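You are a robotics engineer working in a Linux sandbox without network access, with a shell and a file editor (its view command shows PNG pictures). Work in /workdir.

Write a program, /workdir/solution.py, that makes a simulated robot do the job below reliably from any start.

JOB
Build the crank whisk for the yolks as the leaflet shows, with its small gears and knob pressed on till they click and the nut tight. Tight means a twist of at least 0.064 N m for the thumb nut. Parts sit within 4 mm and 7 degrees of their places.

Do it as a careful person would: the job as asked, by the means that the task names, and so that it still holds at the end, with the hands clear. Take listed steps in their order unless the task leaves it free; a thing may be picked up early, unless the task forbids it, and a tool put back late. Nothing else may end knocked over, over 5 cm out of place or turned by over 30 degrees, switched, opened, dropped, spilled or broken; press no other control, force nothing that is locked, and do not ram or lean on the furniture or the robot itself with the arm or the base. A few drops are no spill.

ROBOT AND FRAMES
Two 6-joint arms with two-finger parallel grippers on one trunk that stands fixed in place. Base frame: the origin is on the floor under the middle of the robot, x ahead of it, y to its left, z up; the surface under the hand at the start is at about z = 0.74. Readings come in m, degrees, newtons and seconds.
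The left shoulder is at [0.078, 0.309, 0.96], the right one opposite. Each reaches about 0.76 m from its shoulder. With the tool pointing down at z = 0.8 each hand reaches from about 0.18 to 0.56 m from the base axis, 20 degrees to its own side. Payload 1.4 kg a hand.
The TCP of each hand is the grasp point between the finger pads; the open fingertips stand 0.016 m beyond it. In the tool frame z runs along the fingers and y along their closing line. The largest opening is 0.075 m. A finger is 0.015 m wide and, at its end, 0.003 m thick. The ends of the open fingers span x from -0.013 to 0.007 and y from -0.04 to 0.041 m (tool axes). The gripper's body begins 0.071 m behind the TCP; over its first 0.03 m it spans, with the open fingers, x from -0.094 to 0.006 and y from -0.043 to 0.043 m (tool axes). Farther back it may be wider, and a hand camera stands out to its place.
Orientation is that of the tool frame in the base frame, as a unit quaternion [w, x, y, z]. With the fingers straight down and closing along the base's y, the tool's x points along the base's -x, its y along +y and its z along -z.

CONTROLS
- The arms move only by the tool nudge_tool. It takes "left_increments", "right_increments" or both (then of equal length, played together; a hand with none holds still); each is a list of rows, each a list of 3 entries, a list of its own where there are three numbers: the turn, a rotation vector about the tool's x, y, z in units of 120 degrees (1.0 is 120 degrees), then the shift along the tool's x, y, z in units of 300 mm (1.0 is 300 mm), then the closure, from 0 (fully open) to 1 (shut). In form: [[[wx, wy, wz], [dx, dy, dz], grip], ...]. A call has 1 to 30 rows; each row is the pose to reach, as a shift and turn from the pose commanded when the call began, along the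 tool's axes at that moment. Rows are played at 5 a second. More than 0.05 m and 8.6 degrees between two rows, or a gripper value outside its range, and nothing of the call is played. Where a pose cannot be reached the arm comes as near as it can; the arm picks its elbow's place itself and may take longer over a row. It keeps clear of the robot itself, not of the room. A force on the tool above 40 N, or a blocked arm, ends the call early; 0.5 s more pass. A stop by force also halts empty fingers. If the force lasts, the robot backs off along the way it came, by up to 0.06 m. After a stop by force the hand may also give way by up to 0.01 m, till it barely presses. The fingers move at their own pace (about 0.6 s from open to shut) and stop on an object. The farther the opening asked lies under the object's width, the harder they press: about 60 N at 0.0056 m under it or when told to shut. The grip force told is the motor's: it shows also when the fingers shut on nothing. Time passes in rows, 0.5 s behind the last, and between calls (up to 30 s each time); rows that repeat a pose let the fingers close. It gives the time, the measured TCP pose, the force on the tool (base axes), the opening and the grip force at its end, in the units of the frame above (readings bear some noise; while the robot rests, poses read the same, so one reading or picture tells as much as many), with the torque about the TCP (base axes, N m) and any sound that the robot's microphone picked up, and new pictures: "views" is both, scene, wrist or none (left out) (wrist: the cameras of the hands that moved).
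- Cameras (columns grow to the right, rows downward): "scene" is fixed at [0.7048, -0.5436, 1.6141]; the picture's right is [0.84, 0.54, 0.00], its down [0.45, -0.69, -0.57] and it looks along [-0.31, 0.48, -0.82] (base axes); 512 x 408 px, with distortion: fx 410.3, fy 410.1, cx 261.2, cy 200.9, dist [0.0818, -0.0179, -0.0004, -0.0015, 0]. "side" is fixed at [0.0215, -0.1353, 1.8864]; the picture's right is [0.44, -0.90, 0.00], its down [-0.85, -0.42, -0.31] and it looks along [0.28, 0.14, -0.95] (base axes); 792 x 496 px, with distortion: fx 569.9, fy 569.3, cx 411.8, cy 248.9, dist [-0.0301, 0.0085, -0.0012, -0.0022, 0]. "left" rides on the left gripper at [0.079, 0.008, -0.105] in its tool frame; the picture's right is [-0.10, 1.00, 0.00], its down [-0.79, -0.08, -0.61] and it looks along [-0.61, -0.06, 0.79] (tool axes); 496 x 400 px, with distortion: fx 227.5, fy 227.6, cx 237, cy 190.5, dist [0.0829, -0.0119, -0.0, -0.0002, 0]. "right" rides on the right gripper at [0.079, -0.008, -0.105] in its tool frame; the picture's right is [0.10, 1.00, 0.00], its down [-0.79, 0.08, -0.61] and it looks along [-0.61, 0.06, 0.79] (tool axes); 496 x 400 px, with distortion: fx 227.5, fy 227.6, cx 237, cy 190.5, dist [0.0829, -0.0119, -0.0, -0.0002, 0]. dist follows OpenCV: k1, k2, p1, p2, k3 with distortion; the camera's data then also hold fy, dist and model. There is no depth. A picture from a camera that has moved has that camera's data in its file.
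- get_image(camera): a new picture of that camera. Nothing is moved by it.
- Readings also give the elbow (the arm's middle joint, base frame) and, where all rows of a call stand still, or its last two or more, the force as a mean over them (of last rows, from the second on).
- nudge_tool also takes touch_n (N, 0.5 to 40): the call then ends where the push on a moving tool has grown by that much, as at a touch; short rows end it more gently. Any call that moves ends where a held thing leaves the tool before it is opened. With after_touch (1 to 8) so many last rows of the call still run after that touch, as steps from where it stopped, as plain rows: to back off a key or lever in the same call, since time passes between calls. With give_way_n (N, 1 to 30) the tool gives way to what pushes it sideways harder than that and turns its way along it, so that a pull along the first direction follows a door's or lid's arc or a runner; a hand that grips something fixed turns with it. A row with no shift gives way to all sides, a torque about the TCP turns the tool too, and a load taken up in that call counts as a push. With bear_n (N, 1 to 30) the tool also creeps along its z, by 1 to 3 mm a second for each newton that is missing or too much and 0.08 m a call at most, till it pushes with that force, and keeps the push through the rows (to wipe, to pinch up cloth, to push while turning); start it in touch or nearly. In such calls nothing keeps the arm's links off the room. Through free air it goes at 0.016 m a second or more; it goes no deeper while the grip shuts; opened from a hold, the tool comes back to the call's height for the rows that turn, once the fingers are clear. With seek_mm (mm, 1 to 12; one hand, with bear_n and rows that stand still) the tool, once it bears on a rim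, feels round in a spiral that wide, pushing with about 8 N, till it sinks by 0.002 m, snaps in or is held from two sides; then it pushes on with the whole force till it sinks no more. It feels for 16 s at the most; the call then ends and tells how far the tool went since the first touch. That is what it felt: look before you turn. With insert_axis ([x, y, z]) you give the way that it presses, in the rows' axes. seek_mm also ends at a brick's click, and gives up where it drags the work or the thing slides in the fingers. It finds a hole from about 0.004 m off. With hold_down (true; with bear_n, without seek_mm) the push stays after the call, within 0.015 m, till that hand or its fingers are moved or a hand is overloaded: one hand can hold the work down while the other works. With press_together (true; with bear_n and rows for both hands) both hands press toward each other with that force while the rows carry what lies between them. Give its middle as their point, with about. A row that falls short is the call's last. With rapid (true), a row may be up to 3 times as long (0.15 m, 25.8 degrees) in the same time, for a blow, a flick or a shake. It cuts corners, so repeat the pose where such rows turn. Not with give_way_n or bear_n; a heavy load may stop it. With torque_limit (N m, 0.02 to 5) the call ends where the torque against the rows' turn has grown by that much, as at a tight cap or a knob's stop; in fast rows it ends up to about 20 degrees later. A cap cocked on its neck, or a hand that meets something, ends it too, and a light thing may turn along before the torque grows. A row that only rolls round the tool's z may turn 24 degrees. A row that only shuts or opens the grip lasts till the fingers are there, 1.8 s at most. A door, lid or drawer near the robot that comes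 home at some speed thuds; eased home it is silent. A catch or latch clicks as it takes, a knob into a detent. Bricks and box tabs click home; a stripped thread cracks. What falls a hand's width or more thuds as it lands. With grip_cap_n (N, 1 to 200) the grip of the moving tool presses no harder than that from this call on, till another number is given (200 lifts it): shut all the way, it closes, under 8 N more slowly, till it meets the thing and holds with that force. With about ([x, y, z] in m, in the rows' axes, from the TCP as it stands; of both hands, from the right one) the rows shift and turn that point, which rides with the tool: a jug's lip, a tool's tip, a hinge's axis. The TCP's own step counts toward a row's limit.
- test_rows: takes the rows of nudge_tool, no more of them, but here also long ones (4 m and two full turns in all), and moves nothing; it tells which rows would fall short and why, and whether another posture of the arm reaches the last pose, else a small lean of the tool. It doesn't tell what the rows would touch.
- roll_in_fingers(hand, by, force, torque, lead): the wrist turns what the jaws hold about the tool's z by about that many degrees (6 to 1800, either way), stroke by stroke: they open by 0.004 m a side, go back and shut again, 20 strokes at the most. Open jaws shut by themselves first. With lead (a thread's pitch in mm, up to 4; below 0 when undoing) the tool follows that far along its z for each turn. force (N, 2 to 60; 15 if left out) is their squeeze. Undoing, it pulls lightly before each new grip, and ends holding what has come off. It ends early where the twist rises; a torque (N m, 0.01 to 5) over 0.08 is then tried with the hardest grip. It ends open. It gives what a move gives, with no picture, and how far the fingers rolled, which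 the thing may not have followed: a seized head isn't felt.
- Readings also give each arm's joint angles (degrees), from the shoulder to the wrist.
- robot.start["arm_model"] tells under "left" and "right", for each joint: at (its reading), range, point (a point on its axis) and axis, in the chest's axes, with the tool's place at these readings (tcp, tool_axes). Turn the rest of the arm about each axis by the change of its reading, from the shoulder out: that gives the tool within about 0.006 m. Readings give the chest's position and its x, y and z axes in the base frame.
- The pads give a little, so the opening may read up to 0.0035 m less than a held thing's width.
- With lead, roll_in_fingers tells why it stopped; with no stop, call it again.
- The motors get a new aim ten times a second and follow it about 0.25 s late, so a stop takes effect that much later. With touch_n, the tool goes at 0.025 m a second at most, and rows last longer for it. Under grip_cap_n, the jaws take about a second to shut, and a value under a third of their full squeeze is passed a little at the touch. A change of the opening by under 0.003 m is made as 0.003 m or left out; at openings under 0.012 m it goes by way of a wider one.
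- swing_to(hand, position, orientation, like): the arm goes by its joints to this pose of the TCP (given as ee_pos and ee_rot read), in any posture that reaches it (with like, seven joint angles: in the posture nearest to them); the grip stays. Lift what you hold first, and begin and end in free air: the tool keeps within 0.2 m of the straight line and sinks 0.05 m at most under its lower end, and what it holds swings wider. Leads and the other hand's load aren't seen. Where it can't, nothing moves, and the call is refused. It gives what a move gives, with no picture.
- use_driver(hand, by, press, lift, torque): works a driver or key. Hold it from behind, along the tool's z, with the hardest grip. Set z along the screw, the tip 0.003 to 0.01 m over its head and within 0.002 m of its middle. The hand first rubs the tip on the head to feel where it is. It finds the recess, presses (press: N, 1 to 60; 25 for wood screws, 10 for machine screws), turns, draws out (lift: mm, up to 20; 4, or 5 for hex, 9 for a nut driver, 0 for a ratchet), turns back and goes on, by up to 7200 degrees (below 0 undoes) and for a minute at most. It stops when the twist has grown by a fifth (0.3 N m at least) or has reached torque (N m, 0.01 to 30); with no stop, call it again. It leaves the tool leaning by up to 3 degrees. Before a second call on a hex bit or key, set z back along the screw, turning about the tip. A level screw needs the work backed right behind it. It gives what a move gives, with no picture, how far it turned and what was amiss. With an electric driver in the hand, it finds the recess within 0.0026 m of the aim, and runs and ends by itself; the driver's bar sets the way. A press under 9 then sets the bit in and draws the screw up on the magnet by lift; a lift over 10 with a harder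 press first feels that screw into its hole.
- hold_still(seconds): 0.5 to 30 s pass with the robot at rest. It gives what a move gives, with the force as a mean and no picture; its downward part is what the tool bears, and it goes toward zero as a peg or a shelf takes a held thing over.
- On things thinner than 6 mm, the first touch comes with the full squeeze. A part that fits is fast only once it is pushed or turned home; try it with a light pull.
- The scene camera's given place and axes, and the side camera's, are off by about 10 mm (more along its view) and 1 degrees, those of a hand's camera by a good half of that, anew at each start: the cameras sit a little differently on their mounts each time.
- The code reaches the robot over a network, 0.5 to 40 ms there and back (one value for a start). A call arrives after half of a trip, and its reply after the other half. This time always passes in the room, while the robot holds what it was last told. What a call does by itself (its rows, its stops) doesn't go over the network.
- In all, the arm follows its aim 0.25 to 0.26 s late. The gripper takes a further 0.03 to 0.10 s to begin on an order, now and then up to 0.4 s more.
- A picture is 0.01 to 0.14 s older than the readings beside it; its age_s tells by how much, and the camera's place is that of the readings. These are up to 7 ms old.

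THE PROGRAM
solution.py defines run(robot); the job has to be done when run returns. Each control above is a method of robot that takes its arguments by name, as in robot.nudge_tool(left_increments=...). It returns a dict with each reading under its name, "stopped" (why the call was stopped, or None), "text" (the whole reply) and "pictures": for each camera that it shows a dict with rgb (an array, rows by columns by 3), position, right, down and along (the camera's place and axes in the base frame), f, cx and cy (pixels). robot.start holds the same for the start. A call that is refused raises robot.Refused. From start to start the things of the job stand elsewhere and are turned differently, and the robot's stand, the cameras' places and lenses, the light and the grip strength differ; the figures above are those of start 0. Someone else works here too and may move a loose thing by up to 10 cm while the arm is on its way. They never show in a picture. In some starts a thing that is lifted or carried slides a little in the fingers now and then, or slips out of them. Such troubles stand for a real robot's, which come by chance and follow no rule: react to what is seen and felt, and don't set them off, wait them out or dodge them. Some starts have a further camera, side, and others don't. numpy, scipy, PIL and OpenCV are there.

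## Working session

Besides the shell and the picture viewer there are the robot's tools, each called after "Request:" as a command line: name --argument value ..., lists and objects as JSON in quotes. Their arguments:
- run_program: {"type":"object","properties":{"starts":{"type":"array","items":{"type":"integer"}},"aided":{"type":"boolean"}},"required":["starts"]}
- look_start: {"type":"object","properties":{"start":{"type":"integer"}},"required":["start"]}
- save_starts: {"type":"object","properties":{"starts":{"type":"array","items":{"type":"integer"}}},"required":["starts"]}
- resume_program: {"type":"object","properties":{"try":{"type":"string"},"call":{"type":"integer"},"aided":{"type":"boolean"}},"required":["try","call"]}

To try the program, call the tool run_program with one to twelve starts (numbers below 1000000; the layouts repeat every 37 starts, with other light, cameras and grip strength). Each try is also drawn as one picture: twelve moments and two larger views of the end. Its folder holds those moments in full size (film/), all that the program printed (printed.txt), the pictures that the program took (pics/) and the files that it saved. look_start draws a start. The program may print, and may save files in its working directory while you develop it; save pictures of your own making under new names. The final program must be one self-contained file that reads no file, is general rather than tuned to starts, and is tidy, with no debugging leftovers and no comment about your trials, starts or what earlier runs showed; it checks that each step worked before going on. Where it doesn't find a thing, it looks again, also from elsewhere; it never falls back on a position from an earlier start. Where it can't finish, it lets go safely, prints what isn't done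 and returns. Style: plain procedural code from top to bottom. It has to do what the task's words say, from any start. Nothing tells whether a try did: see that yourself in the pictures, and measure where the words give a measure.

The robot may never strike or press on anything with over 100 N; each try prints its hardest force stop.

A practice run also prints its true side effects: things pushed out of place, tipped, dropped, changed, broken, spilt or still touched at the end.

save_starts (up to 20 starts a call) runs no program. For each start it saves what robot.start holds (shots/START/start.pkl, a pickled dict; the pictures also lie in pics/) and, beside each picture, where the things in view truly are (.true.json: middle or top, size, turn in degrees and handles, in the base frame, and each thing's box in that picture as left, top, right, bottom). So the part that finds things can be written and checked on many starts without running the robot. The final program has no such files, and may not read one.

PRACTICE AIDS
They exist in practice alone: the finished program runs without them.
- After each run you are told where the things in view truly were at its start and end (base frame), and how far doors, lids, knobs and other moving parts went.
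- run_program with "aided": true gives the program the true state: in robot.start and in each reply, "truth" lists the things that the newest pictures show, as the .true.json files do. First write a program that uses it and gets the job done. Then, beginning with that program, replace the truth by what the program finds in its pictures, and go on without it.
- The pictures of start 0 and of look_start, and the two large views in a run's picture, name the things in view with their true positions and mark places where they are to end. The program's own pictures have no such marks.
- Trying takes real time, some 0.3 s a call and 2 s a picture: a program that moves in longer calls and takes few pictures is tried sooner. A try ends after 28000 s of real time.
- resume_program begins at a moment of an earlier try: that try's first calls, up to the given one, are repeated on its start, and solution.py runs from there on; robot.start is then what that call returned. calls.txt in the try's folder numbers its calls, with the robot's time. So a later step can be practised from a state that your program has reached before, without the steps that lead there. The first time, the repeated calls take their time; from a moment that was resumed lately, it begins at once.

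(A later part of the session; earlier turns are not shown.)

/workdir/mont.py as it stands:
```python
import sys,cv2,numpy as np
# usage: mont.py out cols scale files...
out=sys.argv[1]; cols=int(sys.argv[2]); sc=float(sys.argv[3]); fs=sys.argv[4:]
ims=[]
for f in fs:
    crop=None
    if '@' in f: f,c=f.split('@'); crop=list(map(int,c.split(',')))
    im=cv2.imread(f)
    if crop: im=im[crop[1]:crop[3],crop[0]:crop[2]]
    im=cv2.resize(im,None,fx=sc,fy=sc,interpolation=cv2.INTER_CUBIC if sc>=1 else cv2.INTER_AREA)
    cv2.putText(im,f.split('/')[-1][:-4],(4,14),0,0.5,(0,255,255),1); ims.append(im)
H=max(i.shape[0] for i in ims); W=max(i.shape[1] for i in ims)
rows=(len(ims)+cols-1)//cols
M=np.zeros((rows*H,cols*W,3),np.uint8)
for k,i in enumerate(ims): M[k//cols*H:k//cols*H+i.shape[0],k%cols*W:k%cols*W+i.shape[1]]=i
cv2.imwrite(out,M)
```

```bash
cd /workdir; ./L '012_*'
```

```text
== 012_start1
[102 27s] survey 48 0.251
[103 82s] CHECKPOINT survey
[109 84s] inspect bowl [0.5, 0.5] trust 1.178 moved [0.13 -0.54 -0.07] tilt 0.082
[112 85s] hover bowl 1.237 [-0.03 0.07 0.49]
[118 85s] gripped bowl gap 5.7 55.1 off [-1.98 1.14 0.41]
[121 85s] Traceback (most recent call last):
 File "solution.py", line 2047, in run
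 try: steps()
 ~~~~~^^
 File "solution.py", line 2032, in steps
 pick(plan[0], bowl, plan[1], views); put(plan[0], plan[2]); inspect(bowl)
 ~~~^^^^^^^^^^^^^^^^^^
 File "solution.py", line 1833, in put
 go_to(hand, shifted(goal, UP * HOVER))
 ~~~~~^^^^^^^^^^^^^^^^^^^^^^^^^^^^^^^^^
 File "solution.py", line 1752, in go_to
 raise Trouble(f"the {hand} hand finds no way")
<run_path>.Trouble: the left hand finds no way

== 012_start23
[99 29s] survey 48 0.216
[100 79s] CHECKPOINT survey
[104 81s] inspect bowl [0.45, 0.49] trust 1.166 moved [-0.82 0.38 0.06] tilt 0.084
[108 82s] hover bowl 1.255 [-0.5 -0.48 0.66]
[113 82s] gripped bowl gap 5.3 52.0 off [1.61 0.54 -0.27]
[118 82s] put bowl [6.3 1.02 1.98] gap 5.3
[124 84s] inspect bowl [0.3, 0.47] trust 1.107 moved [2.7 -3.94 -0.21] tilt 0.053
[124 84s] CHECKPOINT bowl
[129 85s] inspect beater [0.37, 0.51] trust 1.276 moved [-1.03 1.68 0.31] tilt 105.53
[129 87s] plan beater left direct inf cost 27.317 lean -60 take 0.414 own 2.479 stage
[132 87s] hover beater 1.116 [0.51 -0.29 -0.37]
[137 87s] gripped beater gap 4.6 51.6 off [-0.75 -0.17 0.75]
[142 87s] put beater [-0.69 0.32 0.42] gap 4.6
[148 89s] inspect beater [0.44, 0.49] trust 1.236 moved [1.24 -0.15 -0.44] tilt 105.078
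[148 91s] plan beater left direct inf cost 9.973 lean -60 take 0.398 own 2.479 stage
[151 91s] hover beater 1.14 [0.22 -0.13 -0.43]
[156 91s] gripped beater gap 4.6 52.1 off [0.87 -0.71 2.14]
[161 91s] put beater [0.59 -0.36 0. ] gap 4.6
[168 92s] inspect beater [0.48, 0.47] trust 1.2 moved [0.61 1.13 -0.15] tilt 105.215
[168 93s] plan beater left direct 5.744 cost 5.744 lean 78 take 1.312 own 3.561 
[171 94s] hover beater 1.216 [0.11 0.01 -0.11]
[176 94s] gripped beater gap 4.4 52.0 off [-0.49 -0.6 0.81]
[177 94s] > nudge_tool left joints allow a turn about the tool's z of: [220.0, -20.0] | stopped in row 8 (left hand): the held thing left the tool; the commanded pose is now the measured one
[177 94s] Traceback (most recent call last):
 File "solution.py", line 2047, in run
 try: steps()
 ~~~~~^^
 File "solution.py", line 2035, in steps
 seat = in_mm(*S, 6); hand, thing = fetch('beater', bowl, seat); line_up(hand, bowl, seat); checkpoint('over')
 ~~~~~^^^^^^^^^^^^^^^^^^^^^^
 File "solution.py", line 2023, in fetch
 pick(hand, thing, grasp, views)
 ~~~~^^^^^^^^^^^^^^^^^^^^^^^^^^^
 File "solution.py", line 1821, in pick
 raise Trouble(f"the {kind} is not in the fingers")
<run_path>.Trouble: the beater is not in the fingers
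```

```bash
cd /workdir; ls runs/012_start23/film runs/012_start23/pics | tail -22 | tr '\n' ' '; tail -8 runs/012_start23/calls.txt; python3 mont.py tmp/b.png 2 1 runs/012_start23/s01{68,71}*.jpg
```

```text
146_left.json 146_left.png 149_left.json 149_left.png 151_left.json 151_left.png 154_left.json 154_left.png 158_left.json 158_left.png 173_left.json 173_left.png 176_left.json 176_left.png 179_left.json 179_left.png 194_left.json 194_left.png 198_left.json 198_left.png 201_left.json 201_left.png 170 365.5 s nudge_tool
171 365.5 s get_image
172 367.5 s nudge_tool
173 369.2 s nudge_tool
174 370.6 s nudge_tool
175 372.3 s nudge_tool
176 373.6 s nudge_tool
177 375.7 s nudge_tool
```

View /workdir/runs/012_start23/film.png

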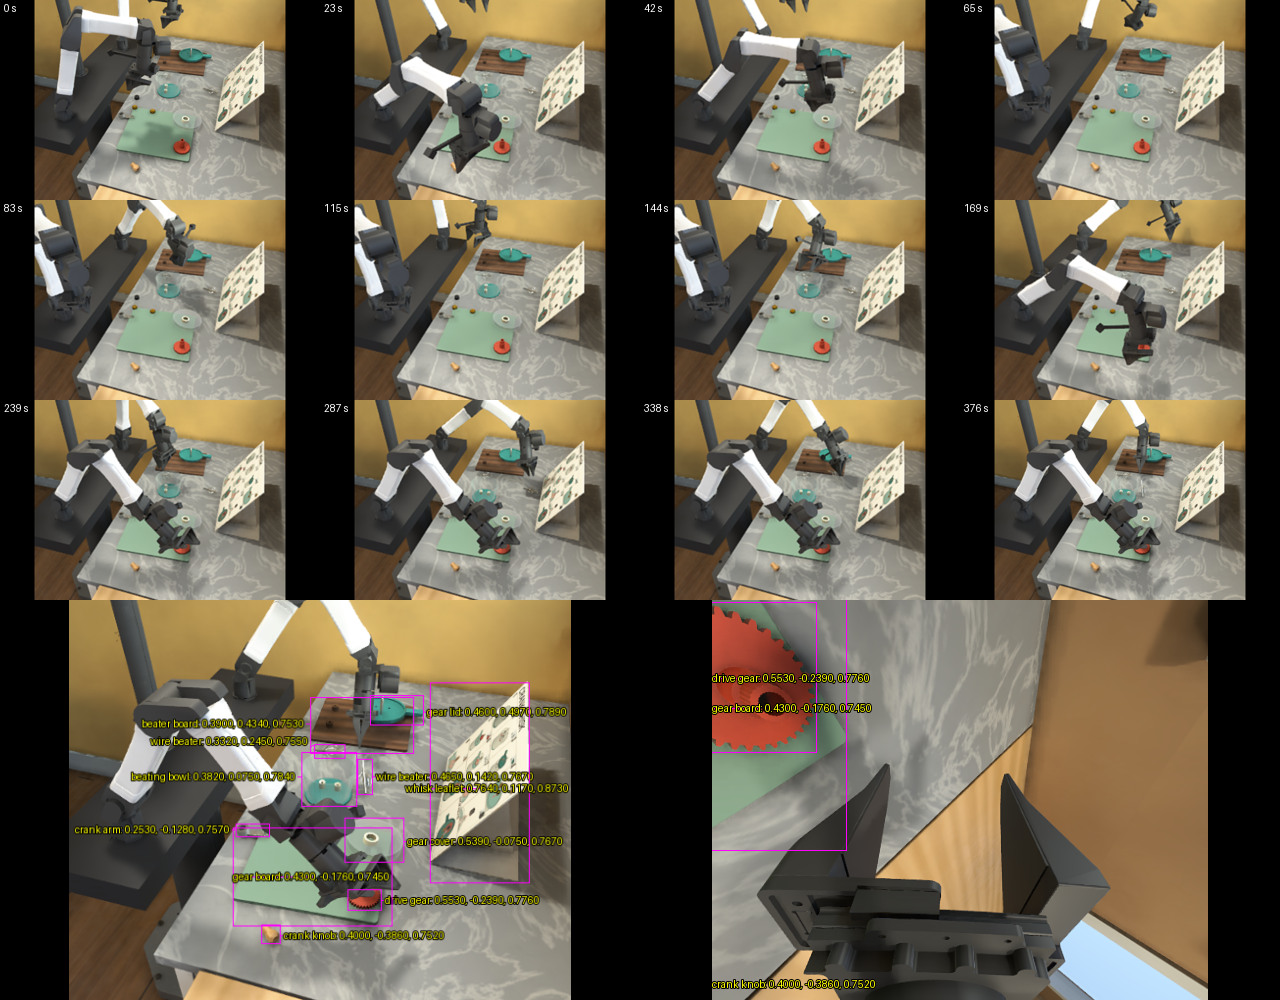

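```bash
cd /workdir && ls && wc -l src/*
```

```text
L
__pycache__
ba0.py
ba1.py
ba2.py
ba3.py
build.sh
dev.py
dims.py
ev.py
kin0.py
meas.py
mont.py
pics
pl.py
runs
shots
solution.py
src
start0
survey_design.py
t.py
tmp
   305 src/a_arm.py
   239 src/b_calib.py
    40 src/base.py
   236 src/c_fit.py
    98 src/d_parts.py
   171 src/e_space.py
    49 src/exp2.py
    53 src/exp3.py
    54 src/exp4.py
    13 src/exp5.py
     3 src/exp6.py
    33 src/exp7.py
    30 src/exp_cal.py
    13 src/exp_move.py
   286 src/f_find.py
   177 src/g_look.py
   200 src/h_grip.py
   134 src/i_carry.py
   109 src/j_seat.py
    60 src/zdev.py
  2303 total
```

```bash
cd /workdir && cat src/a_arm.py src/b_calib.py
```

```text
import numpy as np
import cv2
from scipy.ndimage import gaussian_filter1d
from scipy.sparse import csr_matrix
from scipy.sparse.csgraph import dijkstra
from scipy.spatial import cKDTree
from scipy.spatial.transform import Rotation

TABLE = 0.74
SIDE = {"left": 1.0, "right": -1.0}
OTHER = {"left": "right", "right": "left"}
UP = np.array([0.0, 0.0, 1.0])
DOWN = np.diag([-1.0, 1.0, -1.0])

# The arm with its upper arm upright and the tool pointing down.
JOINT_AXES = np.array([[0, 0, 1], [0, 1, 0], [0, 1, 0], [0, 1, 0], [1, 0, 0], [0, 0, 1]], float)
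JOINT_POINTS = np.array([[0.06, 0, 0.96], [0.08, 0, 0.96], [0.08, 0, 1.224],
                         [0.325, 0, 1.284], [0.325, 0, 1.21], [0.325, 0, 1.21]])
TCP_HOME = np.array([0.281, 0, 1.0437])
JOINT_LOW = np.radians([-140, -80, -68, -172, -80, -114])
JOINT_HIGH = np.radians([140, 110, 78, -10, 80, 114])
LINK_MASSES = np.array([0, 1.5, 1.0, 0.45, 0.4, 0.7])
LINK_CENTRES = np.array([[0.06, 0, 0.94], [0.08, 0, 1.09], [0.2, 0, 1.27],
                         [0.36, 0, 1.25], [0.325, 0, 1.2], [0.325, 0, 1.12]])
FRICTION = np.radians([0.07, 0.35, 0.12, 0.13, 0.13, 0.13])
STIFFNESS = np.array([80, 80, 80, 10, 10, 10])
PLAY = np.radians([0.115, 0, 0, 0, 0, 0.035])
WRIST_PLAY = np.radians([0, 0, 0, 0.125, 0.1, 0])

# What separates the true arm from its readings: base shift and turn, joint offsets,
# camera shift and turn, sag per newton metre of joints 2 to 5, and a factor on the play.
ERROR_MEAN = np.r_[0, 0, 0, np.radians([0, -1, 0]), np.radians([0, 0.3, 0.3, 0, 0, 0]), np.zeros(6),
                   np.radians([0.037, 0.03, 0.33, 0.35]), 1.0]
ERROR_SPREAD = np.r_[0.012, 0.012, 0.003, np.radians([0.5, 0.5, 0.5]), np.radians([0.5, 0.5, 0.5, 3, 2, 1.5]),
                     0.006, 0.006, 0.006, np.radians([0.8, 0.8, 0.8]),
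                     np.radians([0.008, 0.02, 0.08, 0.1]), 0.15]

WORLD = {}
ARMS = {}


class Trouble(Exception):
    """A step did not go as planned."""


def unit(v):
    return np.asarray(v, float) / np.linalg.norm(v, axis=-1, keepdims=True)


def turn(v):
    """Rotation matrices of rotation vectors."""
    return Rotation.from_rotvec(v).as_matrix()


def turn_vector(R):
    return Rotation.from_matrix(R).as_rotvec()


def frame(R=np.eye(3), p=(0, 0, 0)):
    R = np.asarray(R)
    M = np.zeros(R.shape[:-2] + (4, 4))
    M[..., :3, :3], M[..., :3, 3], M[..., 3, 3] = R, p, 1
    return M


def inverse(M):
    R = np.swapaxes(M[..., :3, :3], -1, -2)
    return frame(R, -(R @ M[..., :3, 3:])[..., 0])


def place(M, points):
    return np.asarray(points) @ M[:3, :3].T + M[:3, 3]


def shifted(M, d):
    return frame(M[..., :3, :3], M[..., :3, 3] + d)


def yaw_turn(degrees):
    return turn(UP * np.radians(degrees))


def heading(v):
    return np.degrees(np.arctan2(v[1], v[0]))


def wrap(degrees):
    return (degrees + 180) % 360 - 180


def angle_between(a, b):
    return np.degrees(np.arccos(np.clip(unit(a) @ unit(b), -1, 1)))


def tool_turn(yaw, pitch=0.0, roll=0.0):
    """Tool pointing down, leaning by pitch toward the heading yaw, with its camera behind it."""
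    return Rotation.from_euler("ZYX", [yaw, -pitch, roll], degrees=True).as_matrix() @ DOWN


def between(A, B, share):
    w = turn_vector(A[:3, :3].T @ B[:3, :3])
    return frame(A[:3, :3] @ turn(w * share), A[:3, 3] + (B[:3, 3] - A[:3, 3]) * share)


def nudged(M, twist):
    """Poses shifted by the first half of a twist and turned in place by its second half."""
    return frame(turn(twist[..., 3:]) @ M[..., :3, :3], M[..., :3, 3] + twist[..., :3])


def twist_between(A, B):
    return np.concatenate([B[..., :3, 3] - A[..., :3, 3],
                           turn_vector(B[..., :3, :3] @ np.swapaxes(A[..., :3, :3], -1, -2))], -1)


def shoulder(hand):
    return np.array([0.06, 0.3 * SIDE[hand], 0.96])


def link_frames(hand, q):
    q = np.asarray(q)
    M, links = frame(p=(0, 0.3 * SIDE[hand], 0)), []
    for j in range(6):
        R = turn(q[..., j, None] * JOINT_AXES[j])
        M = M @ frame(R, JOINT_POINTS[j] - R @ JOINT_POINTS[j])
        links.append(M)
    return links


def forward(hand, q):
    return link_frames(hand, q)[-1] @ frame(DOWN, TCP_HOME)


def backward(hand, M):
    """Joint angles for a read pose; beyond reach, the elbow's angle runs past its limit."""
    R = M[..., :3, :3]
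    W = M[..., :3, 3] - 0.1663 * R[..., 2] - 0.044 * R[..., 0] - shoulder(hand)
    q1 = np.arctan2(W[..., 1], W[..., 0])
    Q = turn(-q1[..., None] * UP) @ R @ DOWN
    lean = np.arctan2(Q[..., 0, 2], Q[..., 2, 2])
    q5 = -np.arcsin(np.clip(Q[..., 1, 2], -1, 1))
    q6 = np.arctan2(Q[..., 1, 0], Q[..., 1, 1])
    r = np.hypot(W[..., 0], W[..., 1]) - 0.02 + 0.074 * np.sin(lean)
    z = W[..., 2] + 0.074 * np.cos(lean)
    a, b, d = 0.264, np.hypot(0.245, 0.06), np.hypot(r, z)
    q2 = np.arctan2(r, z) - np.arccos(np.clip((a * a + d * d - b * b) / (2 * a * d), -1, 1))
    q3 = np.pi / 2 + np.arctan2(0.06, 0.245) - np.arccos(np.clip((a * a + b * b - d * d) / (2 * a * b), -1, 1))
    return np.stack([q1, q2, q3, lean - q2 - q3, q5, q6], -1)


def gravity_torques(hand, q):
    links = link_frames(hand, q)
    moment, mass, torques = 0.0, 0.0, []
    for j in range(5, -1, -1):
        R, p = links[j][..., :3, :3], links[j][..., :3, 3]
        moment = moment + LINK_MASSES[j] * (R @ LINK_CENTRES[j] + p)
        mass += LINK_MASSES[j]
        lever = moment - mass * (R @ JOINT_POINTS[j] + p)
        torques.append((np.cross(lever, -9.81 * UP) * (R @ JOINT_AXES[j])).sum(-1))
    return np.stack(torques[::-1], -1)


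def true_tool(hand, q, play=0.0, errors=None):
    """Where the tool truly is when the motors read q."""
    e = ARMS[hand]["errors"] if errors is None else errors
    torques = gravity_torques(hand, q)
    q = q + e[6:12] + np.r_[0, e[18:22], 0] * torques + WRIST_PLAY * np.tanh(torques / 0.05) + e[22] * play
    R = turn(e[3:6])
    return frame(R, shoulder(hand) - R @ shoulder(hand) + e[:3]) @ forward(hand, q)


def camera_mount(hand, errors=None):
    e = np.zeros(23) if errors is None else errors
    R = Rotation.from_euler("ZYZ", [-174.4 * SIDE[hand], 37.727, -90.035], degrees=True).as_matrix()
    return frame(R, (0.0792, 0.0077 * SIDE[hand], -0.10477)) @ frame(turn(e[15:18]), e[12:15])


def joints_for(hand, M, play=0.0):
    """The motor angles that truly bring the tool to M (one pose or a stack of them)."""
    aim = M
    for _ in range(3):
        q = backward(hand, aim)
        aim = forward(hand, q) @ inverse(true_tool(hand, q, play)) @ M
    return backward(hand, aim)


def tool(hand):
    arm = ARMS[hand]
    return true_tool(hand, arm["q"], arm["play"])


def camera_frame(picture):
    u, _, v = np.linalg.svd(np.array([picture["right"], picture["down"], picture["along"]]).T)
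    return frame(u @ v, picture["position"])


def read_joints(hand, reply):
    picture = reply["pictures"].get(hand)
    if picture is not None:
        return backward(hand, camera_frame(picture) @ inverse(camera_mount(hand)))
    w, x, y, z = reply[hand + "_ee_rot"]
    return backward(hand, frame(Rotation.from_quat([x, y, z, w]).as_matrix(), reply[hand + "_ee_pos"]))


def take_readings(reply, hand, via=()):
    """Note a reply for the hand that moved; via are the joint angles that it passed."""
    arm = ARMS[hand]
    q = read_joints(hand, reply)
    way = [arm["q"]] + [v + (q - via[-1]) for v in via[:-1]] + [q]
    for a, b in zip(way, way[1:]):
        arm["play"] = np.clip(arm["play"] - (b - a), -PLAY, PLAY)
    arm.update(q=q, gap=reply[hand + "_finger_gap"], squeeze=reply[hand + "_finger_force"],
               force=np.array(reply[hand + "_force"]))
    WORLD["reply"] = reply


def begin(robot):
    WORLD.update(robot=robot, reply=robot.start, things=[], floor=TABLE, random=np.random.default_rng(0))
    for hand in SIDE:
        q = read_joints(hand, robot.start)
        ARMS[hand] = dict(q=q, aim=q.copy(), play=np.zeros(6), sag=np.zeros(6), errors=ERROR_MEAN.copy(),
                          grip=0.0, held=None)
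        take_readings(robot.start, hand)


def grip_for(gap):
    return float(np.clip(1 - gap / 0.075, 0, 1))


def play_rows(hand, aims, grips, **options):
    """Send motor aims as the rows of one call."""
    arm = ARMS[hand]
    steps = inverse(forward(hand, arm["aim"])) @ forward(hand, np.array(aims))
    rows = [[(np.degrees(turn_vector(D[:3, :3])) / 120).tolist(), (D[:3, 3] / 0.3).tolist(), float(g)]
            for D, g in zip(steps, grips)]
    reply = WORLD["robot"].nudge_tool(**{hand + "_increments": rows}, **options)
    take_readings(reply, hand, [] if reply["stopped"] else list(aims))
    arm["aim"], arm["grip"] = np.array(aims[-1]), float(grips[-1])
    if reply["stopped"] or "out of reach" in reply["text"]:
        arm["aim"] = arm["q"].copy()
    return reply


def jacobian(hand, q, point):
    """How each joint shifts a point of the tool and turns the tool, as columns."""
    links = link_frames(hand, q)
    axes = np.array([M[:3, :3] @ axis for M, axis in zip(links, JOINT_AXES)])
    pivots = np.array([place(M, p) for M, p in zip(links, JOINT_POINTS)])
    return np.c_[np.cross(axes, point - pivots), axes].T


def row_count(hand, a, b, speed):
    """Rows needed between two postures at a speed in metres per row."""
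    poses = forward(hand, np.linspace(a, b, 21))
    steps = twist_between(poses[:-1], poses[1:])
    shift, angle = np.linalg.norm(steps[:, :3], axis=1).max(), np.degrees(np.linalg.norm(steps[:, 3:], axis=1).max())
    return int(np.ceil(max(1, 20 * shift / speed, 20 * angle / min(7.0, 400 * speed))))


def drive(hand, way, extra=0.0, free=True, grip=None, rest=1, **options):
    """Pass joint angles row by row, leading each joint by its friction, its play and its sag.

    extra is added to the aims, to push. After a move in free air the sag is reckoned anew.
    """
    arm = ARMS[hand]
    play, last, aims = arm["play"], arm["q"], []
    lead = np.clip(arm["aim"] - arm["q"] - arm["sag"], -FRICTION, FRICTION)
    for row in way:
        change = row - play - last
        moving = np.abs(change) > np.radians(0.02)
        play = np.where(moving, -PLAY * np.sign(change), play)
        lead = np.where(moving, FRICTION * np.sign(change), lead)
        last = np.where(moving, row - play, last)
        aims.append(last + lead + arm["sag"])
    aims = list(np.array(aims) + extra)
    aims += [aims[-1]] * rest
    for part in np.array_split(aims, (len(aims) + 23) // 24):
        reply = play_rows(hand, part, [arm["grip"] if grip is None else grip] * len(part), **options)
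        if reply["stopped"]:
            return reply
    if free:
        arm["sag"] = arm["sag"] + 0.5 * (last - arm["q"])
    return reply


def swing(hand, postures, speed=0.035, **options):
    """Go by the joints through postures, easing into the last one."""
    way = [ARMS[hand]["q"]]
    for q in np.reshape(postures, (-1, 6)):
        way += list(np.linspace(way[-1], q, row_count(hand, way[-1], q, speed) + 1)[1:])
    ease = [way[-1] + (way[-2] - way[-1]) * share for share in (0.4, 0.1, 0)]
    return drive(hand, way[1:-1] + ease, **options)


def move(hand, goal, speed=0.012, **options):
    """Go in a straight line to a true tool pose, easing in."""
    here = tool(hand)
    count = row_count(hand, ARMS[hand]["q"], joints_for(hand, goal), speed)
    shares = np.r_[1:count, count - 0.4, count - 0.1, count] / count
    return drive(hand, joints_for(hand, np.array([between(here, goal, s) for s in shares])), **options)


def set_grip(hand, grip, cap=None, **options):
    if cap is not None:
        options["grip_cap_n"] = cap
    return play_rows(hand, [ARMS[hand]["aim"]] * 3, [grip] * 3, **options)


# A finger's outline as its camera sees it (x, outward from the pad, z), and its convex pieces.
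FINGER_OUTLINE = np.array([(6.34, 23.68, -52.46), (6.02, 7.42, -13.11), (5.77, 2.7, 14.32), (5.78, 0.14, 14.32),
                           (-4.7, -0.05, 14.35), (-18.17, 0.11, 0.15), (-40.43, 1.5, -25.84)]) / 1000
FINGER_SECTIONS = np.array([(14.4, -4.8, 2.7), (0, -18.3, 5.2), (-13.1, -29.8, 7.4), (-26, -41, 12.8),
                            (-43, -60, 19.8), (-52.5, -80, 23.7), (-58, -94, 24.5), (-71, -94, 24.5)]) / 1000


def project(view, points):
    """Pixels of points given in the base frame."""
    lens, C = view["lens"], view["camera"]
    X = (points - C[:3, 3]) @ C[:3, :3]
    xy = X[..., :2] / np.maximum(X[..., 2:], 1e-3)
    r = np.minimum((xy * xy).sum(-1, keepdims=True), 3.0)
    k1, k2 = lens["dist"][:2]
    return xy * (1 + k1 * r + k2 * r * r) * (lens["f"], lens["fy"]) + (lens["cx"], lens["cy"])


def rays(view, pixels):
    """Directions in the base frame of the rays through pixels."""
    lens = view["lens"]
    seen = (np.asarray(pixels, float) - (lens["cx"], lens["cy"])) / (lens["f"], lens["fy"])
    xy, (k1, k2) = seen, lens["dist"][:2]
    for _ in range(8):
        r = (xy * xy).sum(-1, keepdims=True)
        xy = seen / (1 + k1 * r + k2 * r * r)
    return unit(np.concatenate([xy, np.ones_like(xy[..., :1])], -1)) @ view["camera"][:3, :3].T


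def on_level(view, pixels, z):
    d, eye = rays(view, pixels), view["camera"][:3, 3]
    return eye + d * (z - eye[2]) / np.minimum(d[..., 2:], -1e-3)


def sample(image, pixels):
    pixels = np.asarray(pixels, np.float32)
    flat = pixels.reshape(-1, 2)
    padded = np.pad(flat, ((0, 1024 - len(flat) % 1024), (0, 0)))
    values = cv2.remap(image, padded.reshape(-1, 1024, 2), None, cv2.INTER_LINEAR)
    return values.reshape((-1,) + image.shape[2:])[:len(flat)].reshape(pixels.shape[:-1] + image.shape[2:])


def finger_piece(k, side, gap, depth=1.0):
    """Corners of the k-th slice of a finger, no farther back than depth."""
    return np.array([(x, side * (gap / 2 + y), z) for z, back, thick in FINGER_SECTIONS[k:k + 2]
                     for x in (0.006, max(back, -depth)) for y in (0, thick)])


def clear_area(view, margin=2, depth=1.0):
    """1 where the picture is not covered by the hand's own gripper."""
    own = dict(lens=view["lens"], camera=inverse(view["tool"]) @ view["camera"])
    pieces = [finger_piece(k, side, view["gap"], depth) for k in range(7) for side in (-1, 1)]
    pieces.append([(x, y, z) for x in (-0.09, 0.008) for y in (-0.052, 0.052) for z in (-0.11, -0.075)])
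    reach = max(0.026 + view["gap"] / 2, 0.04)
    pieces.append([(x, y, z) for x in (-0.02, 0.008) for y in (-reach, reach) for z in (-0.08, -0.062)])
    mask = np.zeros(view["rgb"].shape[:2], np.uint8)
    for corners in map(np.array, pieces):
        pixels = project(own, ((corners[:, None] + corners[None]) / 2).reshape(-1, 3))
        cv2.fillConvexPoly(mask, cv2.convexHull(np.round(pixels).astype(np.int32)), 1)
    mask = cv2.dilate(mask, cv2.getStructuringElement(cv2.MORPH_ELLIPSE, (2 * margin + 1, 2 * margin + 1)))
    mask[:2] = mask[-2:] = mask[:, :2] = mask[:, -2:] = 1
    return 1 - mask.astype(np.float32)


def make_view(hand, picture):
    arm = ARMS[hand]
    view = dict(hand=hand, rgb=picture["rgb"], lens={k: picture[k] for k in ("f", "fy", "cx", "cy", "dist")},
                q=arm["q"].copy(), play=arm["play"].copy(), gap=arm["gap"])
    locate_view(view)
    return view


def locate_view(view):
    hand = view["hand"]
    view["tool"] = true_tool(hand, view["q"], view["play"])
    view["camera"] = view["tool"] @ camera_mount(hand, ARMS[hand]["errors"])
    view["clear"] = clear_area(view, 2 if "mount" in ARMS[hand] else 14)


def look(hand):
    """A new picture of a hand's camera, with its true pose."""
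    reply = WORLD["robot"].get_image(camera=hand)
    ARMS[hand]["q"] = read_joints(hand, reply)
    return make_view(hand, reply["pictures"][hand])


def fit_mount(hand, views):
    """Find how the camera sits on its hand from the outline of the open fingers."""
    views = [v for v in views if v["hand"] == hand and v["gap"] > 0.07]
    grey = np.percentile([v["rgb"].mean(-1) for v in views], 65, axis=0).astype(np.float32)
    points, tangents, sides = [], [], []
    for side in (-1, 1):
        corners = FINGER_OUTLINE * (1, side, 1) + (0, side * 0.0375, 0)
        for a, b, count in zip(corners, corners[1:], (16, 12, 1, 3, 8, 8)):
            for share in 0.1 + 0.8 * (np.arange(count) + 0.5) / count:
                points.append(a + (b - a) * share), tangents.append(unit(b - a)), sides.append([side])
    points, tangents = np.array(points), np.array(tangents)

    def pixels(mount, at=points):
        return project(dict(lens=views[0]["lens"], camera=camera_mount(hand, np.r_[np.zeros(12), mount])), at)

    mount = start = ARMS[hand]["errors"][12:18]
    prior = np.diag(np.array([2e-3] * 3 + [0.01] * 3) ** -2.0)
    for reach in (9, 6, 4, 3, 2, 2):
        spots = pixels(mount)
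        along = unit(pixels(mount, points + 1e-4 * tangents) - spots)
        normals = np.c_[-along[:, 1], along[:, 0]] * sides
        offsets = np.arange(-reach - 2, reach + 2.01, 0.1)
        rise = gaussian_filter1d(sample(grey, spots[:, None] + normals[:, None] * offsets[:, None]), 7, 1, order=1)
        miss = offsets[20:-20][rise[:, 20:-20].argmax(1)]
        J = np.stack([((pixels(mount + d) - spots) * normals).sum(1) / 1e-6 for d in 1e-6 * np.eye(6)], 1)
        weight = 1 / (0.25 + (3 * miss / reach) ** 2 / 2)
        normal = J.T @ (J * weight[:, None])
        mount = mount + np.linalg.solve(normal + prior, J.T @ (miss * weight) + prior @ (start - mount))
    ARMS[hand]["mount"] = mount, normal
    return float(np.median(np.abs(miss)))


def table_features(view):
    """Features of the bare table top in a picture laid flat, as rays in the camera's frame."""
    C = view["camera"]
    height = C[2, 3] - TABLE
    step = height / 260
    axis = step * np.arange(-450, 450)
    grid = np.stack(np.broadcast_arrays(C[0, 3] + axis[None], C[1, 3] + axis[:, None], TABLE), -1)
    coarse = grid[::10, ::10]
    seen = sample(view["clear"], project(view, coarse)) > 0.99
    seen &= np.linalg.norm(coarse - C[:3, 3], axis=-1) < 2 * height
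    rows, columns = np.nonzero(seen)
    if len(rows) < 30:
        return None
    grid = grid[10 * rows.min():10 * rows.max() + 10, 10 * columns.min():10 * columns.max() + 10]
    pixels = project(view, grid)
    colour = np.log(sample(view["rgb"], pixels).astype(np.float32) + 8)
    grey = colour.mean(-1)
    tint = cv2.GaussianBlur(colour - grey[..., None], (0, 0), 1.5)
    bare = (sample(view["clear"], pixels) > 0.99) & (np.linalg.norm(grid - C[:3, 3], axis=-1) < 2 * height)
    bare &= (np.abs(tint).max(-1) < 0.22) & (np.abs(tint[..., 1]) < 0.06) & (grey > np.log(45))
    bare = cv2.erode(bare.astype(np.uint8), np.ones((7, 7)))
    weight = bare.astype(np.float32)
    smooth = cv2.GaussianBlur(grey * weight, (0, 0), 8) / (cv2.GaussianBlur(weight, (0, 0), 8) + 1e-4)
    grain = np.clip(128 + 500 * (grey - smooth) * weight, 0, 255).astype(np.uint8)
    sift = cv2.SIFT_create(700, contrastThreshold=0.02, enable_precise_upscale=True)
    spots, codes = sift.detectAndCompute(grain, cv2.erode(bare, np.ones((7, 7))))
    if len(spots) < 12:
        return None
    points = grid[0, 0] + step * np.array([s.pt + (0,) for s in spots])
    return dict(points=points[:, :2], codes=codes, rays=unit((points - C[:3, 3]) @ C[:3, :3]), step=step)


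def match_features(a, b):
    """Pairs of rays of two pictures that meet on the table."""
    near = np.linalg.norm(a["points"][:, None] - b["points"][None], axis=-1) < 0.08
    if near.any(1).sum() < 12:
        return None
    unlike = (a["codes"] ** 2).sum(1)[:, None] + (b["codes"] ** 2).sum(1) - 2 * a["codes"] @ b["codes"].T
    best = np.argsort(unlike, 1)[:, :2]
    index = np.arange(len(best))
    good = near[index, best[:, 0]] & (unlike[index, best[:, 0]] < 0.56 * unlike[index, best[:, 1]])
    i, j = index[good], best[good, 0]
    if len(i) < 10:
        return None
    H, fits = cv2.findHomography(1000 * a["points"][i], 1000 * b["points"][j], cv2.RANSAC,
                                 1300 * max(a["step"], b["step"]))
    if H is None or fits.sum() < 10:
        return None
    keep = np.flatnonzero(fits)
    keep = keep[np.linspace(0, len(keep) - 1, min(len(keep), 30)).astype(int)]
    return a["rays"][i[keep]], b["rays"][j[keep]]


def table_hits(cameras, directions):
    """Where rays meet the table, their lengths, and how a camera's twist moves these points."""
    d = np.einsum("nij,nj->ni", cameras[:, :3, :3], directions)
    length = (TABLE - cameras[:, 2, 3]) / d[:, 2]
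    slide = np.eye(3)[:2] - (d[:, :2] / d[:, 2:])[:, :, None] * UP
    swing = np.cross(np.eye(3), (d * length[:, None])[:, None]).transpose(0, 2, 1)
    return cameras[:, :2, 3] + d[:, :2] * length[:, None], length, np.concatenate([slide, slide @ swing], -1)


def calibrate(views):
    """Fit both arms' errors so that all pictures agree on the table's grain. Returns the misfit in pixels."""
    for view in views:
        if "features" not in view:
            view["features"] = table_features(view)
    views = [v for v in views if v["features"] is not None]
    links = []
    for i, view in enumerate(views):
        known = view.setdefault("matches", {})
        for j, other in enumerate(views[:i]):
            if id(other) not in known:
                known[id(other)] = match_features(view["features"], other["features"])
            if known[id(other)] is not None:
                links += [(i, j, a, b) for a, b in zip(*known[id(other)])]
    if len(links) < 100:
        return np.inf
    first, second, first_rays, second_rays = map(np.array, zip(*links))
    n = len(views)
    q, play = np.array([v["q"] for v in views]), np.array([v["play"] for v in views])
    owned = {hand: np.array([v["hand"] == hand for v in views]) for hand in SIDE}
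    spread = np.r_[ERROR_SPREAD, ERROR_SPREAD, np.tile([3e-4] * 3 + [8e-4] * 3, n)]
    mean = np.r_[ERROR_MEAN, ERROR_MEAN, np.zeros(6 * n)]
    x = np.r_[ARMS["left"]["errors"], ARMS["right"]["errors"], np.zeros(6 * n)]
    columns = np.concatenate([6 * first[:, None] + np.arange(6), 6 * second[:, None] + np.arange(6)], 1)
    for tolerance in (20, 5, 2, 1, 0.5, 0.5, 0.5):
        cameras, chain = np.zeros((n, 4, 4)), np.zeros((n, 6, 46))
        normal, slope = np.eye(len(x)), (x - mean) / spread
        for at, hand in zip((0, 23), SIDE):
            mine, e = owned[hand], x[at:at + 23]
            if mine.any():
                poses = [true_tool(hand, q[mine], play[mine], e + d) @ camera_mount(hand, e + d)
                         for d in np.r_[np.zeros((1, 23)), 1e-6 * np.eye(23)]]
                cameras[mine] = poses[0]
                chain[mine, :, at:at + 23] = np.stack([twist_between(poses[0], M) for M in poses[1:]], -1) / 1e-6
            if "mount" in ARMS[hand]:
                seen, weight = ARMS[hand]["mount"]
                block, scale = slice(at + 12, at + 18), ERROR_SPREAD[12:18]
                normal[block, block] += weight * scale * scale[:, None]
                slope[block] += scale * (weight @ (e[12:18] - seen))
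        cameras = nudged(cameras, x[46:].reshape(n, 6))
        a, length_a, moves_a = table_hits(cameras[first], first_rays)
        b, length_b, moves_b = table_hits(cameras[second], second_rays)
        pixel = np.hypot(length_a, length_b) / 227
        misfit = np.linalg.norm(a - b, axis=1) / pixel
        weight = 2 / pixel / np.hypot(1, misfit / tolerance)
        entries = np.concatenate([moves_a, -moves_b], -1) * weight[:, None, None]
        J = csr_matrix((entries.ravel(), columns.repeat(2, 0).ravel(), np.arange(0, entries.size + 1, 12)),
                       shape=(2 * len(a), 6 * n))
        G = np.c_[chain.reshape(-1, 46), np.eye(6 * n)] * spread
        normal += G.T @ ((J.T @ J) @ G)
        slope += G.T @ (J.T @ ((a - b) * weight[:, None]).ravel())
        x = x - spread * np.linalg.solve(normal, slope)
    ARMS["left"]["errors"], ARMS["right"]["errors"] = x[:23], x[23:46]
    WORLD["doubt"] = np.linalg.inv(normal)[:46, :46] * spread[:46] * spread[:46, None]
    for view, twist in zip(views, x[46:].reshape(n, 6)):
        locate_view(view)
        view["camera"] = nudged(view["camera"], twist)
    return float(np.median(misfit))
```

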